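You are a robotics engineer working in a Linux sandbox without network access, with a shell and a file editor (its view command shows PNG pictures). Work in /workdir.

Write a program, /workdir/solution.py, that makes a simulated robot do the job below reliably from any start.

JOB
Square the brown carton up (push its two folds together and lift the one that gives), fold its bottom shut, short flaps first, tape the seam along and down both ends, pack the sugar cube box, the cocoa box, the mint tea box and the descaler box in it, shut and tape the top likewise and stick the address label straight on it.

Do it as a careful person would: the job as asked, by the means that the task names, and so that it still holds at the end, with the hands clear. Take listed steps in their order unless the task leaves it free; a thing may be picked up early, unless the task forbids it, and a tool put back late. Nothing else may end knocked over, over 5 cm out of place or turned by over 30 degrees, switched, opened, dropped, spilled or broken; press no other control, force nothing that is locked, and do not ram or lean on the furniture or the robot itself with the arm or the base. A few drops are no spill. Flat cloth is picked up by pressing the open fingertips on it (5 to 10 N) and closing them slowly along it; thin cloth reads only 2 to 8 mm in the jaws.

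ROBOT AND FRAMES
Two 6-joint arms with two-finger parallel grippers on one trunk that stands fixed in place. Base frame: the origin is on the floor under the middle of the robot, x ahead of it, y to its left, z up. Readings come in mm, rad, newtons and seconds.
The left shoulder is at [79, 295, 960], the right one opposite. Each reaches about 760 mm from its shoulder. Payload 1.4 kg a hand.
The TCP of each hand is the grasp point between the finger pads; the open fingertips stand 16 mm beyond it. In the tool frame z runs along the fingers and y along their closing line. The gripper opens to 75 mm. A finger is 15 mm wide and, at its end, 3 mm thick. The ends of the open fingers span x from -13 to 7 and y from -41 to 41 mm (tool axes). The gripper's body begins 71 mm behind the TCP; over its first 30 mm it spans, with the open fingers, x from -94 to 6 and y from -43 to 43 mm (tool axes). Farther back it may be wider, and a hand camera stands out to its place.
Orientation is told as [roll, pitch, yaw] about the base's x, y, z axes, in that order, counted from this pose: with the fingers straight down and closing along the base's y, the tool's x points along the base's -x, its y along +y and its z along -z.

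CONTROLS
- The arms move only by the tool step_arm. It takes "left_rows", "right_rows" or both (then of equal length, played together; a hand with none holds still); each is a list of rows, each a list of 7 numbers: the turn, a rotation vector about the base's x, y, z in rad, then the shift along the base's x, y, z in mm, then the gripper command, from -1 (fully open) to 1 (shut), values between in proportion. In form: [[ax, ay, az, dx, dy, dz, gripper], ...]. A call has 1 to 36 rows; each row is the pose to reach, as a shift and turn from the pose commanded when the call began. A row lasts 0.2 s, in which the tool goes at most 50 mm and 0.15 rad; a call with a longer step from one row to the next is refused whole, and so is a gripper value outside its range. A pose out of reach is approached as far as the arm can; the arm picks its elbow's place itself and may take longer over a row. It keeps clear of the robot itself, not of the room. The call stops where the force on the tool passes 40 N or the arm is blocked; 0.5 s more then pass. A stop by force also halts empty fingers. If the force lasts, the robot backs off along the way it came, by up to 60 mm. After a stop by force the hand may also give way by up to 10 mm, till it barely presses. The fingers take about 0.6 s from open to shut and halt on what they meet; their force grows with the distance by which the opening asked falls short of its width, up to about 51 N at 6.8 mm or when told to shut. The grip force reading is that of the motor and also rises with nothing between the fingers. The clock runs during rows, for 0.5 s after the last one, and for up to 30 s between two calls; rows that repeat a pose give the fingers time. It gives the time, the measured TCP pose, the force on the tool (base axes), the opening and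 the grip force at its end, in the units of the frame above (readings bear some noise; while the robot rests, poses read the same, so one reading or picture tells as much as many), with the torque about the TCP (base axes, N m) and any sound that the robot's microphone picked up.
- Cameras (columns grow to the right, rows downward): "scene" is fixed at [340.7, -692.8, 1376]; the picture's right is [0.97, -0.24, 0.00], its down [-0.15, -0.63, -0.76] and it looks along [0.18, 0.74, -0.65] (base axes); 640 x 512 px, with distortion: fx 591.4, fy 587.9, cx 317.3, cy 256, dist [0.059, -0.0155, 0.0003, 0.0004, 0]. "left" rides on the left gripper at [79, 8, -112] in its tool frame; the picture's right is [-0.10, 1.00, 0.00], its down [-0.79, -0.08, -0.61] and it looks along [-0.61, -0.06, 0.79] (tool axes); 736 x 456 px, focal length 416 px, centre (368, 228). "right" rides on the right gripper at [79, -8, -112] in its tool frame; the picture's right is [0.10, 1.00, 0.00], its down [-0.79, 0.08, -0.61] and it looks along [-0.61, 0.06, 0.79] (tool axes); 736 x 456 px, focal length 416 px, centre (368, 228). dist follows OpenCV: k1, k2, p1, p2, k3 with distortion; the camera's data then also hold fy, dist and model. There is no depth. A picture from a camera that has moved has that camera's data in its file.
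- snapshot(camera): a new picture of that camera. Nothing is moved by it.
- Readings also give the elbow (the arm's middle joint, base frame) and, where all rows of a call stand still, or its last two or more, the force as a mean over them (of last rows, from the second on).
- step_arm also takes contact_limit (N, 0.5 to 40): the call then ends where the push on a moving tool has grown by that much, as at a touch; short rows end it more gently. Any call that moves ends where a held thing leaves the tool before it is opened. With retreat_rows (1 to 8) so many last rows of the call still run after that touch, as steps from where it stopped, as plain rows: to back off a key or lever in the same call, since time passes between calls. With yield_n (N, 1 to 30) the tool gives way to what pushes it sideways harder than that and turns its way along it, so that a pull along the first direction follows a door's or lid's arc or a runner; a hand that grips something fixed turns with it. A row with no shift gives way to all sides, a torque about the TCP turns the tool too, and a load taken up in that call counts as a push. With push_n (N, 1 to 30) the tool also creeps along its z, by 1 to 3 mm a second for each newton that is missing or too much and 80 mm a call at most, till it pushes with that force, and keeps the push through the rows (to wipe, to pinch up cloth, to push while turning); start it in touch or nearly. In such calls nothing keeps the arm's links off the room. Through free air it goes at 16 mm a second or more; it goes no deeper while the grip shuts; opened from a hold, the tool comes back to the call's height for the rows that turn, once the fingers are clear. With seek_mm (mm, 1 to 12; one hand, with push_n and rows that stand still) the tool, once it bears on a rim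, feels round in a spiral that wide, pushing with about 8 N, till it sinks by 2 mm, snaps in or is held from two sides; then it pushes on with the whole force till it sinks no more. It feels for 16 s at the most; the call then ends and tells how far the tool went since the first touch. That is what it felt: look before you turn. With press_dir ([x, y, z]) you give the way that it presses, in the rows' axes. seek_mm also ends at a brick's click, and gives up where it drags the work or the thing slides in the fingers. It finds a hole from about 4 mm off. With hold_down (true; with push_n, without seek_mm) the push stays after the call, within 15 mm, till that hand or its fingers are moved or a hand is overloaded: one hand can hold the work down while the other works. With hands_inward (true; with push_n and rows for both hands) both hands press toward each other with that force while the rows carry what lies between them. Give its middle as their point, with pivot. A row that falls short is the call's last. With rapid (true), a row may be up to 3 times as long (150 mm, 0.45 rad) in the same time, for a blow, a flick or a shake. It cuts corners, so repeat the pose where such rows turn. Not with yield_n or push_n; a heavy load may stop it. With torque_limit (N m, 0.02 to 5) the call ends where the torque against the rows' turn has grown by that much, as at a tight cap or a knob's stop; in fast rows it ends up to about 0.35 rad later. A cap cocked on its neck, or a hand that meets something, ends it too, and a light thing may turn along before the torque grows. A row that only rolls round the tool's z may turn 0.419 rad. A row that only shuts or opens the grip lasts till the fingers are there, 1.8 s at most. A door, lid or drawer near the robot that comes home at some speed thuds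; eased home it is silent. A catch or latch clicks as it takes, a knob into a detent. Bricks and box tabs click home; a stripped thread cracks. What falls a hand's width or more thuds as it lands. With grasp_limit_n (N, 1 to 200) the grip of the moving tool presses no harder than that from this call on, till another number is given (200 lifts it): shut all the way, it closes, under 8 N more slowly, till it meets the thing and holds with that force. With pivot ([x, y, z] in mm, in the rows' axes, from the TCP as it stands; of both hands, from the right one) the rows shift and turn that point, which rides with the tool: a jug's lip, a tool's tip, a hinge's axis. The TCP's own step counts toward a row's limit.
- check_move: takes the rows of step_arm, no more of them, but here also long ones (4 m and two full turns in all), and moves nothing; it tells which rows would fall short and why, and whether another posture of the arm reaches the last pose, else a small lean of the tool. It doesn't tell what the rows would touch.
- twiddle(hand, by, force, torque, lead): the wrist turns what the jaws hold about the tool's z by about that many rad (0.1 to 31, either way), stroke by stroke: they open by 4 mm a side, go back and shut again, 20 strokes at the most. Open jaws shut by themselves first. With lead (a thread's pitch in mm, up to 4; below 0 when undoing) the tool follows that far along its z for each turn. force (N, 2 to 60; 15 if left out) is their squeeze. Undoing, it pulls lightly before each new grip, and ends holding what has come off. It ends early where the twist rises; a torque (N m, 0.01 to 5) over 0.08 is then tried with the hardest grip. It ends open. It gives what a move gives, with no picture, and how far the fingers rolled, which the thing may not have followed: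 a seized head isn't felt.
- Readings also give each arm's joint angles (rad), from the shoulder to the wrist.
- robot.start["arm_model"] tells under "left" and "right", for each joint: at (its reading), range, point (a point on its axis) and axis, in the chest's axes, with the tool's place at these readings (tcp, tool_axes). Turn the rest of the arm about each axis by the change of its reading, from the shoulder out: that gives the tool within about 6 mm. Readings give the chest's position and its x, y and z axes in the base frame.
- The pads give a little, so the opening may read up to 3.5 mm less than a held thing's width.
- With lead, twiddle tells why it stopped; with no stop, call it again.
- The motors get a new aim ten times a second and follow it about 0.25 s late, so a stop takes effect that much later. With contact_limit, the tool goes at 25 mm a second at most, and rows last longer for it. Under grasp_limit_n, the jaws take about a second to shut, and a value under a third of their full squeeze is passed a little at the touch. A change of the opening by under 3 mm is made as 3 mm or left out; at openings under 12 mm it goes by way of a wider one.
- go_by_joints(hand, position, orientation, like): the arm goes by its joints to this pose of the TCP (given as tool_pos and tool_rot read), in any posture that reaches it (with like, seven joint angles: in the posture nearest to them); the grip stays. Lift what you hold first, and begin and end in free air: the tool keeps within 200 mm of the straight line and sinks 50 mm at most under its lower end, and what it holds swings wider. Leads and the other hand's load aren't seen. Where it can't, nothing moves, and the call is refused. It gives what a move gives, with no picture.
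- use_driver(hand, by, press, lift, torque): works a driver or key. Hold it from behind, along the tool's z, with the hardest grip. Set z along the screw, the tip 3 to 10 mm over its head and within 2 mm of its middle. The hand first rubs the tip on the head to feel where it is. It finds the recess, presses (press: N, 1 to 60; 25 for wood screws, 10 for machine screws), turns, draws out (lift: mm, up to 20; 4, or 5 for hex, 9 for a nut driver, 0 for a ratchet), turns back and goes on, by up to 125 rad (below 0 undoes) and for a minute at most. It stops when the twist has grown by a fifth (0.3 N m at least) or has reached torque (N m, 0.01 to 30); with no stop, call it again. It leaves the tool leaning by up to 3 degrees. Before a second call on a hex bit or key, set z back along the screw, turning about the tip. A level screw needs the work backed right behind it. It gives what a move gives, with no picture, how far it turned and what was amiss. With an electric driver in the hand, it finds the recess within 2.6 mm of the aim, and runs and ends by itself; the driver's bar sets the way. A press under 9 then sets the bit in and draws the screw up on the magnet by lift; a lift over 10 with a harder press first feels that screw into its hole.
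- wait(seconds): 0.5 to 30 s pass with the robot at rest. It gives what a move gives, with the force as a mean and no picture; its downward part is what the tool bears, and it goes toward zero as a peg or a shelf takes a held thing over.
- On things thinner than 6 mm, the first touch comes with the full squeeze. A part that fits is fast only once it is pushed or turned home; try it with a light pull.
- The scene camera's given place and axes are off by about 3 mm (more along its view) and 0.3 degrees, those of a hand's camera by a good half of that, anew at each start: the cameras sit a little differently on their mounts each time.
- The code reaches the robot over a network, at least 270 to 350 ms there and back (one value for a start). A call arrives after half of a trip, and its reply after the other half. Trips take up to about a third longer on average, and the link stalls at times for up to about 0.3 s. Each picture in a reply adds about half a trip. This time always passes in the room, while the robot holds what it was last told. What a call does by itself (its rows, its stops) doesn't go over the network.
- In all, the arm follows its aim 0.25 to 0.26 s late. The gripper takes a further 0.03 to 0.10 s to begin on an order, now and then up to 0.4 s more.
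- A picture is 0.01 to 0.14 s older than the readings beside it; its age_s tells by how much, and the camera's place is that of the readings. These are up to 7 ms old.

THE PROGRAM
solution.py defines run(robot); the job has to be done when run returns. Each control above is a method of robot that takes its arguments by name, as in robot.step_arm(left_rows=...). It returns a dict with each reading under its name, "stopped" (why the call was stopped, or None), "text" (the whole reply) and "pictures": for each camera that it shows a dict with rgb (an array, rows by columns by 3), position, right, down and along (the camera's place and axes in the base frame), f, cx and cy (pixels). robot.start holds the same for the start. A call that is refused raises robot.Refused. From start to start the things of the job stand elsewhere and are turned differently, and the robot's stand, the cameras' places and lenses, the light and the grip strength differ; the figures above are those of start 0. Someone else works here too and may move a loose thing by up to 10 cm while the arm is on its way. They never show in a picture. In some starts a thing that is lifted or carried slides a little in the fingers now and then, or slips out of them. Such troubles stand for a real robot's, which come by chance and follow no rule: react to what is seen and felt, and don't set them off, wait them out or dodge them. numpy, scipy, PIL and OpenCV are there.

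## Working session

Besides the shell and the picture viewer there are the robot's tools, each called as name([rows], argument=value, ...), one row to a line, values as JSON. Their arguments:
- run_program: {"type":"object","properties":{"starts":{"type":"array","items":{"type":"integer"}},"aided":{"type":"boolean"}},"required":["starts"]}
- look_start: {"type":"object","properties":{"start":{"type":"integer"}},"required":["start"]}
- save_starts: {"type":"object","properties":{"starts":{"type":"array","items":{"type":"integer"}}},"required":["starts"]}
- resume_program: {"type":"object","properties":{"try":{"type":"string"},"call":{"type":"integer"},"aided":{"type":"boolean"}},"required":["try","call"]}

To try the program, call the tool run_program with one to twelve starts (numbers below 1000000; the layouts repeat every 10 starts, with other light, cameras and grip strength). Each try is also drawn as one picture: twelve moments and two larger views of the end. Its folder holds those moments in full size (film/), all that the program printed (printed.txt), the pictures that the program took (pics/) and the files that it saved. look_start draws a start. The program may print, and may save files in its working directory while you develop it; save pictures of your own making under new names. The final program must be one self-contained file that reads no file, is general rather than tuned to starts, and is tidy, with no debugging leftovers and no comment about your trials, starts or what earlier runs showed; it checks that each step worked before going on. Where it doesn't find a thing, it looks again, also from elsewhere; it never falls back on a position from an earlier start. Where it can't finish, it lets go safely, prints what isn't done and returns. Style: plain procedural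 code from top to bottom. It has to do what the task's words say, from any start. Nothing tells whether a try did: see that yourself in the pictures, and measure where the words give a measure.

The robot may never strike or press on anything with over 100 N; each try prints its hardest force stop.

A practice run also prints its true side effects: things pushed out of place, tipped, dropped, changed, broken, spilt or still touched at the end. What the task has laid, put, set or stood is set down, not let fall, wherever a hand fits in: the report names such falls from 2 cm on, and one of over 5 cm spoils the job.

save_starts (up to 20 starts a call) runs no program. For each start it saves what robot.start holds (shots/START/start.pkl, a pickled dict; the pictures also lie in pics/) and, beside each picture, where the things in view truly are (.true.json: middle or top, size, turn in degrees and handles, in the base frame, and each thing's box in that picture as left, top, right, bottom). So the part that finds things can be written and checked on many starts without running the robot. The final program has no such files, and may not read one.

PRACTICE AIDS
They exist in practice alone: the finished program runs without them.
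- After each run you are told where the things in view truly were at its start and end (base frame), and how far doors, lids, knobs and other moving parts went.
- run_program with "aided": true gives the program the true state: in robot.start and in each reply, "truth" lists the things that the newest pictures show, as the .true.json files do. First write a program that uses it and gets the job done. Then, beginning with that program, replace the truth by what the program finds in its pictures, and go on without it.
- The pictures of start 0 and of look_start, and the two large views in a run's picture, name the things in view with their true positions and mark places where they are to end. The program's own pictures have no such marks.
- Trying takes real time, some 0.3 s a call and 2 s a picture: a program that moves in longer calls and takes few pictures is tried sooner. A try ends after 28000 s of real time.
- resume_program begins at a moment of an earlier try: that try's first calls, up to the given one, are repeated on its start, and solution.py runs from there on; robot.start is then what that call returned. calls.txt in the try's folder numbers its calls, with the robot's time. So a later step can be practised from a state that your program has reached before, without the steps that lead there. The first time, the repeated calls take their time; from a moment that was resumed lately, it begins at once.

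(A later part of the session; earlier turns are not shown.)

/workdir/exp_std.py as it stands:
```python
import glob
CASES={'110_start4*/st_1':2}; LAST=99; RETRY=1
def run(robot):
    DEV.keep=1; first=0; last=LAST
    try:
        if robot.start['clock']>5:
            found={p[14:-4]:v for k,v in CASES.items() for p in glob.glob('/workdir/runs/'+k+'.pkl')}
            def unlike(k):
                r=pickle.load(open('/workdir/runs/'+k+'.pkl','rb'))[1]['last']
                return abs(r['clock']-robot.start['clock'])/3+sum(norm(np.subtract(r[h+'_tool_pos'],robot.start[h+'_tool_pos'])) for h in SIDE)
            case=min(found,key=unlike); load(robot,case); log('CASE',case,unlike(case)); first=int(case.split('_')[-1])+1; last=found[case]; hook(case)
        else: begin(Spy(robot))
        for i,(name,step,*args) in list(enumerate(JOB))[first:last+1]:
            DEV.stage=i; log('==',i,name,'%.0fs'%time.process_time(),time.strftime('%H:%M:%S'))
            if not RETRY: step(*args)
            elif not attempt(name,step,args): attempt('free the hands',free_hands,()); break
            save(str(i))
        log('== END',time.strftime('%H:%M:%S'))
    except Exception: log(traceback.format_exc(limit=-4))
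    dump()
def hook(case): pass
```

```bash
cd /workdir && cp exp_std.py exp.py && sh mk.sh && wc -l core.py sight.py steps.py main.py dev.py exp.py && cat core.py
```

```text
  303 core.py
  396 sight.py
  528 steps.py
   59 main.py
   60 dev.py
   21 exp.py
 1367 total
"""Make up the brown carton, pack the four boxes in it, tape it shut and label it.

Lengths are in mm, angles in rad and forces in N. Poses are 4 x 4 matrices in the base frame.
"""
from functools import lru_cache
from itertools import product
from types import SimpleNamespace
import cv2
import numpy as np
from scipy.optimize import least_squares
from scipy.sparse.csgraph import dijkstra
from scipy.spatial import ConvexHull
from scipy.spatial.distance import cdist
from scipy.spatial.transform import Rotation

# All that the program knows of the robot and of the things on the table.
G=SimpleNamespace()
class Trouble(Exception):
    """A step has not gone as it should."""
def require(condition,complaint):
    if not condition: raise Trouble(complaint)

#### Geometry
PI=np.pi
EX,EY,EZ=np.eye(3)
TABLE=750.
CORNERS=np.array(list(product((0.,1.),repeat=3)))
rad=np.radians
norm=np.linalg.norm
def rot(v): return cv2.Rodrigues(np.asarray(v,float))[0]
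def rotvec(R): return Rotation.from_matrix(R).as_rotvec()
def Rx(a):
    c,s=np.cos(a),np.sin(a); return np.array([[1,0,0],[0,c,-s],[0,s,c]])
def Ry(a):
    c,s=np.cos(a),np.sin(a); return np.array([[c,0,s],[0,1,0],[-s,0,c]])
def Rz(a):
    c,s=np.cos(a),np.sin(a); return np.array([[c,-s,0],[s,c,0],[0,0,1]])
def unit(v): return np.asarray(v,float)/norm(v)
def azimuth(v): return np.arctan2(v[1],v[0])
def pose(place,R=np.eye(3)):
    M=np.eye(4); M[:3,:3]=R; M[:3,3]=place; return M
def inv(M): return pose(-M[:3,:3].T@M[:3,3],M[:3,:3].T)
def ap(M,points):
    """Apply a pose to points."""
    return np.asarray(points,float)@M[:3,:3].T+M[:3,3]
def shift(M,d): return pose(M[:3,3]+d,M[:3,:3])
def nudge(x):
    """Small pose change from a shift and a turn, the turn in mm on a lever of 200 mm."""
    return pose(x[:3],rot(np.asarray(x[3:6])/200))
def slid(M,dx,dy,turn=0.,about=(0,0,0)):
    """M slid on the table and turned about the upright through one of its own points."""
    p=ap(M,about); return pose(p+[dx,dy,0],Rz(turn))@pose(-p)@M
def blend(A,B,t): return pose(A[:3,3]+(B[:3,3]-A[:3,3])*t,rot(rotvec(B[:3,:3]@A[:3,:3].T)*t)@A[:3,:3])
def apart(A,B):
    """Distance and angle between two poses."""
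    return norm(B[:3,3]-A[:3,3]),norm(rotvec(B[:3,:3]@A[:3,:3].T))
def alike(A,B,distance,angle): return all(np.less(apart(A,B),(distance,angle)))
def slab(corner,a,b,c): return corner+CORNERS@np.array([a,b,c])
def block(low,high): return low+CORNERS*np.subtract(high,low)
def cloud(slabs,step=12.):
    """Points that fill these slabs."""
    points=[]
    for s in slabs:
        sides=s[[4,2,1]]-s[0]
        grid=np.meshgrid(*[np.linspace(0,1,int(norm(v)/step)+2) if norm(v)>5 else [0.5] for v in sides])
        points.append(s[0]+np.reshape(grid,(3,-1)).T@sides)
    return np.concatenate(points)
def slab_gap(points,slabs):
    """Least distance from the points to the slabs; below zero inside one."""
    gaps=[]
    for s in slabs:
        sides=s[[4,2,1]]-s[0]; size=norm(sides,axis=1); d=abs((points-s.mean(0))@sides.T/size)-size/2
        gaps.append((norm(np.maximum(d,0),axis=1)+np.minimum(d.max(1),0)).min())
    return min(gaps)

#### The arms
SIDE={'left':1.,'right':-1.}
OTHER={'left':'right','right':'left'}
DOWN=np.diag([-1.,1,-1])
LIMITS=np.array([[-2.583,3.019],[-1.536,2.059],[0.45,3.054],[-1.536,1.536],[0.035,3.107],[-2.059,2.059]])
# Joint stiffness in N m per rad, and how far friction holds each joint behind its aim.
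STIFFNESS=np.array([80,80,80,10,10,10.])
FRICTION=np.array([4,11,9,10,9,7])/1000
# A joint that is held farther than this from its aim counts as blocked.
GREATEST_FLEX=np.array([0.2,0.2,0.2,0.21,0.39,0.39])
# The upper front corners of the two blocks that make up the robot's trunk.
TRUNK=np.array([[157,330,863],[103,330,950.]])
# The middle of the fingertips, and their edge on the camera's side, in the tool frame.
TIP=np.array([-3,0,16.])
NAIL=np.array([7,0,16.])
def shoulder(h): return np.array([60,300*SIDE[h],960.])
def chain(h,q):
    """Nominal tool pose, and the places of the joints and of the wrist motor."""
    s=-SIDE[h]; R=Rz(s*q[0]); joints=[shoulder(h)+R@[20,0,0]]
    for angle,link in zip(q[1:4],([0,0,264],[-60,0,245],[0,0,74])):
        R=R@Ry(angle); joints.append(joints[-1]+R@link)
    joints.append(joints[-1]-R[:,0]*52); R=R@Rx(s*(q[4]-PI/2))@Rz(s*q[5])
    return pose(joints[3]+R@[44,0,166.3],R),joints
def forward(h,q): return chain(h,q)[0]
def inverse(h,M):
    """Nominal joint angles for a tool pose, or None."""
    s=-SIDE[h]; wrist=ap(M,[-44,0,-166.3])-shoulder(h); swing=azimuth(wrist); R=Rz(-swing)@M[:3,:3]
    pitch=(np.arctan2(R[0,2],R[2,2])+0.5)%(2*PI)-0.5; lean=-np.arcsin(np.clip(R[1,2],-1,1))
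    roll=azimuth(((Ry(pitch)@Rx(lean)).T@R)[:,0])
    r=np.hypot(wrist[0],wrist[1])-20-74*np.sin(pitch); z=wrist[2]-74*np.cos(pitch); forearm=np.hypot(245,60)
    c=(r*r+z*z-264**2-forearm**2)/(2*264*forearm)
    if abs(c)>1: return None
    bend=np.arccos(c); upper=np.arctan2(r,z)-np.arctan2(forearm*np.sin(bend),264+forearm*c); elbow=bend+np.arctan2(60,245)
    return np.array([s*swing,upper,elbow,pitch-upper-elbow,PI/2+s*lean,s*roll])
def posed(h,q,errors=None):
    """True tool pose at these joint readings."""
    e=G.errors[h] if errors is None else errors
    return pose(shoulder(h))@nudge(e[6:12])@pose(-shoulder(h))@forward(h,q+e[:6]/200)
def angles(h,M):
    """Joint readings at which the tool truly has this pose, or None."""
    e=G.errors[h]; q=inverse(h,pose(shoulder(h))@inv(nudge(e[6:12]))@pose(-shoulder(h))@M)
    return None if q is None else q-e[:6]/200
def room(h,*poses):
    """How far the joints stay from their limits, and the wrist and its camera from the trunk, in these poses; below zero out of reach."""
    least=9.
    for M in poses:
        q=angles(h,M)
        if q is None: return -1.
        centres=abs(ap(M,[[80,0,-114],[-44,0,-166]])); trunk=norm(np.maximum(centres-TRUNK[:,None],0),axis=2)-[28,41]
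        least=min(least,(q-LIMITS[:,0]).min(),(LIMITS[:,1]-q).min(),trunk.min()/100)
    return least
def toward(h,M,d):
    """M shifted by d, or by as much of that as the arm can reach."""
    return next((shift(M,d*t) for t in np.linspace(1,0.1,10) if room(h,shift(M,d*t))>0.03),M)
def jacobian(h,q,point):
    """Metres that a point of the tool goes for each rad of each joint."""
    moved=np.array([ap(forward(h,q+d),point) for d in np.eye(6)*1e-5])
    return (moved-ap(forward(h,q),point)).T*100
def flex(h,M,force,point):
    """How far each joint's aim must lie ahead for the tool to push with this force, and the share that this is of what is allowed."""
    offsets=jacobian(h,angles(h,M),point).T@force/STIFFNESS
    return offsets,(abs(offsets)/GREATEST_FLEX).max()
def press(h,M,force,point=TIP):
    """The aim that makes the soft arm push with this force, or as hard as it may, while its tool is held at M."""
    q=angles(h,M)
    if q is None or not np.any(force): return M
    offsets,strain=flex(h,M,force,point); return posed(h,q+offsets/max(1,strain))
def facing(heading,tilt,roll=0.):
    """Tool axes with the fingers tilted from straight down toward a heading."""
    return Rz(heading)@Ry(-tilt)@Rz(roll)@DOWN
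def tip(place,R,point=TIP):
    """Tool pose that puts a point of the tool at a place."""
    return pose(place-R@point,R)
def touch(place,normal,R):
    """Tool pose whose shut fingertips just reach a surface."""
    m=abs(R.T@normal); return tip(place+normal*(m[0]*10+m[1]*3.3),R)
def reading(h): return pose(G.last[h+'_tool_pos'],Rotation.from_euler('xyz',G.last[h+'_tool_rot']).as_matrix()@DOWN)
def joints(h): return np.delete(G.last[h+'_joint angles'],2)
def here(h): return posed(h,joints(h))
def width(h): return G.last[h+'_gripper_width']

#### Moving
def forget_aim(h):
    """Take the arm's present pose for its aim."""
    G.sent[h]=reading(h); G.q[h]=joints(h); G.aim[h]=here(h); G.lag[h]=np.zeros(6); G.trim[h]=np.zeros(6)
def command(h,M):
    """The pose to send so that the tool truly gets to M, against joint friction and its load."""
    q=angles(h,M); require(q is not None,f'a pose is out of reach of the {h} arm')
    G.lag[h]=np.clip(G.lag[h]+4*(q-G.q[h]),-FRICTION,FRICTION); G.q[h]=q
    weight,centre=G.weight[h]; sag=jacobian(h,q,centre)[2]*weight/STIFFNESS if weight else 0
    return forward(h,np.clip(q+G.lag[h]+G.trim[h]+sag,LIMITS[:,0]+0.01,LIMITS[:,1]-0.01))
def steps(A,B,stride,turn): return max(1,int(np.ceil(max(np.divide(apart(A,B),(stride,turn))))))
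def play(paths,openings={},**options):
    """Send the hands through these poses, one a row, with these openings."""
    rows={h:[] for h in paths}; sent=dict(G.sent); count=len(next(iter(paths.values())))
    widths={h:np.broadcast_to(openings.get(h,G.opening[h]),count) for h in paths}
    for i in range(count):
        new={h:command(h,path[i]) for h,path in paths.items()}; n=max(steps(sent[h],new[h],48,0.145) for h in paths)
        for h in paths:
            rows[h]+=[(blend(sent[h],new[h],(j+1)/n),widths[h][i]) for j in range(n)]; G.aim[h]=paths[h][i]
        sent.update(new)
    for i in range(0,len(next(iter(rows.values()))),36):
        call={}
        for h in paths:
            A=G.sent[h]; part=rows[h][i:i+36]; G.sent[h],G.opening[h]=part[-1]
            call[h+'_rows']=[np.r_[rotvec(M[:3,:3]@A[:3,:3].T),M[:3,3]-A[:3,3],1-w/37.5].round(5).tolist() for M,w in part]
        G.last=G.robot.step_arm(**call,**options); G.heard+=G.last['text'].partition('heard:')[2].partition('\n')[0]
        if G.last['stopped'] or 'out of reach' in G.last['text']:
            for h in paths: forget_aim(h); G.adrift.add(h)
            raise Trouble(f"a move was cut short ({G.last['stopped'] or 'out of reach'})")
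def listen():
    """The sounds that have been heard since this was last asked."""
    sounds,G.heard=G.heard,''; return sounds
def anchor(h):
    """Make the arm's aim known again after a move that was cut short."""
    M=forward(h,G.q[h]); turn=Rotation.from_matrix(M[:3,:3]@DOWN).as_euler('xyz'); G.adrift.discard(h)
    try: G.last=G.robot.go_by_joints(hand=h,position=M[:3,3].tolist(),orientation=turn.tolist())
    except G.robot.Refused: return
    G.sent[h]=M; G.lag[h]=np.zeros(6); G.trim[h]=np.zeros(6)
def move(stride,turn=None,hold=0,openings={},**goals):
    """Go straight through a pose or a list of poses for each hand, by at most stride and turn a row."""
    goals={h:[G.aim[h]]+(way if isinstance(way,list) else [way]) for h,way in goals.items()}
    paths={h:[] for h in goals}; turn=turn or min(0.13,stride*0.005)
    for k in range(1,len(next(iter(goals.values())))):
        n=max(steps(way[k-1],way[k],stride,turn) for way in goals.values())
        for h,way in goals.items(): paths[h]+=[blend(way[k-1],way[k],(i+1)/n) for i in range(n)]
    play({h:path+path[-1:]*hold for h,path in paths.items()},openings)
def miss(h,point=TIP):
    """From where a point of the tool should be to where it is."""
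    return ap(here(h),point)-ap(G.aim[h],point)
def settle(*hands,within=1.5,point=TIP):
    """In free air, take out what the hands are off their aims."""
    for _ in range(3):
        off=[h for h in hands if norm(miss(h,point))>within or apart(here(h),G.aim[h])[1]>within*0.012]
        if not off: return
        for h in off:
            error=G.q[h]-joints(h); lag=np.where(abs(error)>0.003,np.sign(error)*FRICTION,G.lag[h]); onward=lag*G.lag[h]>0
            G.trim[h]=np.clip(G.trim[h]+np.where(onward,error,error/2),-0.06,0.06); G.lag[h]=np.where(onward,G.lag[h],lag*0.6)
        play({h:[G.aim[h]]*2 for h in off})
def grip(h,opening,**options): play({h:[G.aim[h]]*5},{h:opening},**options)
def wait(seconds): G.last=G.robot.wait(seconds=seconds)

#### Keeping clear
FINGER=np.array([(7,0,16),(-13,0,16),(7,3.5,16),(-13,3.5,16),(7,0,-71),(7,23,-62),(7,23,-71),(7,6,-8),(-62,0,-48),(-62,0,-71),(-62,23,-62),(-62,23,-71)],float)
HAND_BALLS=np.array([(-3,0,0,12),(-22,0,-42,36),(-44,0,-85,62),(-44,0,-150,38),(-44,0,-205,42),(80,0,-114,28),(30,0,-158,14)],float)
def hand_parts(w):
    """Convex pieces of a hand that is open by w: fingers, their slides, body, motor, camera, bracket and wrist."""
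    parts=[FINGER*[1,s,1]+[0,s*w/2,0] for s in(1,-1)]
    for s in(1,-1): parts+=[block((-96,s*w/2,-72),(-36,s*(w/2+24),-50)),block((-36,s*(w/2+23),-80),(8,s*(w/2-39),-62))]
    parts+=[block((-94,-43,-101),(6,43,-71)),block((-76,-32,-240),(-12,32,-100)),block((62,-24,-132),(98,24,-96))]
    return parts+[slab(np.array([-12,-6,-198]),(82,0,65),(0,12,0),(0,0,16)),block((-84,-45,-290),(-4,45,-200))]
@lru_cache(None)
def hand_planes(w): return [np.unique(ConvexHull(part).equations.round(4),axis=0) for part in hand_parts(w)]
def hand_gaps(M,w,points):
    """How far each point is from a hand, up to 99."""
    local=ap(inv(M),points); gaps=np.full(len(points),99.); near=np.flatnonzero((abs(local-[0,0,-135])<[150,110,205]).all(1))
    for planes in hand_planes(round(w)): gaps[near]=np.minimum(gaps[near],(local[near]@planes[:,:3].T+planes[:,3]).max(1))
    return gaps
def hand_height(M,w):
    """Height over the table of a hand's lowest part, the fingers aside."""
    return ap(M,np.concatenate(hand_parts(w)[2:]))[:,2].min()-TABLE
def carried(h,M): return np.c_[ap(M,G.load[h][:,:3]),G.load[h][:,3]]
def links(h,q):
    """Balls (centre, radius) round the links of an arm."""
    at=chain(h,q)[1]; centres=[a+(b-a)*t for a,b,n in zip(at,at[1:],(5,5,1,1)) for t in np.arange(1,n+1)/n]
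    return np.c_[centres,(40,40,40,40,56,40,40,40,40,40,42,36)]
def arm_balls(h,q,w):
    M=posed(h,q); hand=np.c_[ap(M,HAND_BALLS[:,:3]),HAND_BALLS[:,3]]; hand[:2,3]+=w/2
    return np.r_[hand,links(h,q),carried(h,M)]
def obstacles():
    """Points of all that the arms must keep clear of, and where each thing's points begin."""
    groups=[cloud(solids(name),15) for name in G.things]+[cloud([block((x-29,-y,z-100),(x-25,y,z-25)) for x,y,z in TRUNK],25)]
    if G.carton: groups.append(cloud(panels(G.carton)))
    return np.concatenate(groups),np.cumsum([0]+[len(g) for g in groups[:-1]])
def clearances(h,q,w,things):
    """Distances of an arm and its load from each thing, from the table and from the other arm."""
    points,first=things; M=posed(h,q); load=carried(h,M); balls=np.r_[links(h,q),load]
    gaps=np.minimum((cdist(points,balls[:,:3])-balls[:,3]).min(1),hand_gaps(M,w,points))
    height=(load[:,2]-load[:,3]-TABLE+5).min(initial=hand_height(M,w))
    own=arm_balls(h,q,w); other=arm_balls(OTHER[h],G.q[OTHER[h]],width(OTHER[h]))
    return np.r_[np.minimum.reduceat(gaps,first),height,(cdist(own[:,:3],other[:,:3])-own[:,3:]-other[:,3]).min()]
def route(h,goal,w):
    """Joint angles to pass through on the way to a pose, by a lazy search over lifted and backed-off postures."""
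    things=obstacles(); ends=[G.q[h],angles(h,goal)]; given=[clearances(h,q,w,things) for q in ends]
    def lack(q):
        """By how much a posture comes too near to something; near the ends of the way, their own gaps must do."""
        need=np.minimum(28,np.min([gaps+50*abs(q-end).max() for gaps,end in zip(given,ends)],0))-3
        return (need-clearances(h,q,w,things)).max()
    def toll(a,b):
        worst=0.
        for q in np.linspace(a,b,int(abs(a-b).max()/0.04)+2)[1:]:
            worst=max(worst,lack(q))
            if worst>25: return 100.
        return (worst/7)**2
    if toll(*ends)<0.05: return np.array(ends)
    random=np.random.default_rng(G.tries); stops=[]
    for t,up in product((0.25,0.5,0.75),(60,120,190)): stops+=[shift(M,EZ*up) for M in(blend(G.aim[h],goal,t),posed(h,ends[0]*(1-t)+ends[1]*t))]
    for M in(G.aim[h],goal):
        inward=unit((shoulder(h)-M[:3,3])*[1,1,0])
        for back,up,near in((40,0,0),(90,0,0),(0,50,0),(0,110,0),(0,180,0),(50,60,0),(80,130,0),(0,80,60),(0,160,80)):
            stops.append(shift(M,-M[:3,2]*back+EZ*up+inward*near))
    for _ in range(70):
        place=random.uniform([250,-80,930],[520,420,1130])*[1,SIDE[h],1]
        stops.append(pose(place,facing(*random.uniform([-1.2,0,-1.2],[0.4,1.2,1.2])*[SIDE[h],1,1])))
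    nodes=np.array(ends+[q for q in(angles(h,M) for M in stops if room(h,M)>0.06) if lack(q)<3])
    cost=cdist(nodes,nodes,'chebyshev')+0.05; known=np.zeros(cost.shape,bool)
    while True:
        onward=dijkstra(cost+1e3*~known*(known.sum()>700),indices=1,return_predecessors=True)[1]; way=[0]
        while way[-1]!=1: way.append(onward[way[-1]])
        new=[edge for edge in zip(way,way[1:]) if not known[edge]]
        if not new: break
        i,j=new[-1 if 1 in new[-1] else 0]; known[i,j]=known[j,i]=True; cost[i,j]=cost[j,i]=cost[i,j]+toll(nodes[i],nodes[j])
    log('  route',h,len(way)-2,known.sum()//2,'lack %.0f'%(7*max(toll(nodes[i],nodes[j]) for i,j in zip(way,way[1:]))**.5),worst_lack(h,nodes[way],w,things,given,ends))
    require(max(toll(nodes[i],nodes[j]) for i,j in zip(way,way[1:]))<13,f'the {h} arm has no free way'); return nodes[way]
def travel(openings={},**goals):
    """Take each hand in turn to its pose, round all that is in the way."""
    for h,M in goals.items():
        require(room(h,M)>0,f'a pose is out of reach of the {h} arm')
        if h in G.adrift: anchor(h)
        opening=openings.get(h,G.opening[h]); way=route(h,M,max(width(h),opening)); path=[]
        for a,b in zip(way,way[1:]):
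            leg=[posed(h,a),posed(h,b)]
            while max(steps(A,B,42,0.13) for A,B in zip(leg,leg[1:]))>1:
                leg=[posed(h,q) for q in np.linspace(a,b,len(leg)+1+len(leg)//6)]
            path+=leg[1:]+leg[-1:]
        half=len(path)//2; path+=path[-1:]*max(0,4-half)
        play({h:path},{h:[G.opening[h]]*half+[opening]*(len(path)-half)})
def park(*hands): travel(**{h:posed(h,G.park[h]) for h in hands or SIDE if abs(G.q[h]-G.park[h]).max()>0.01})
```

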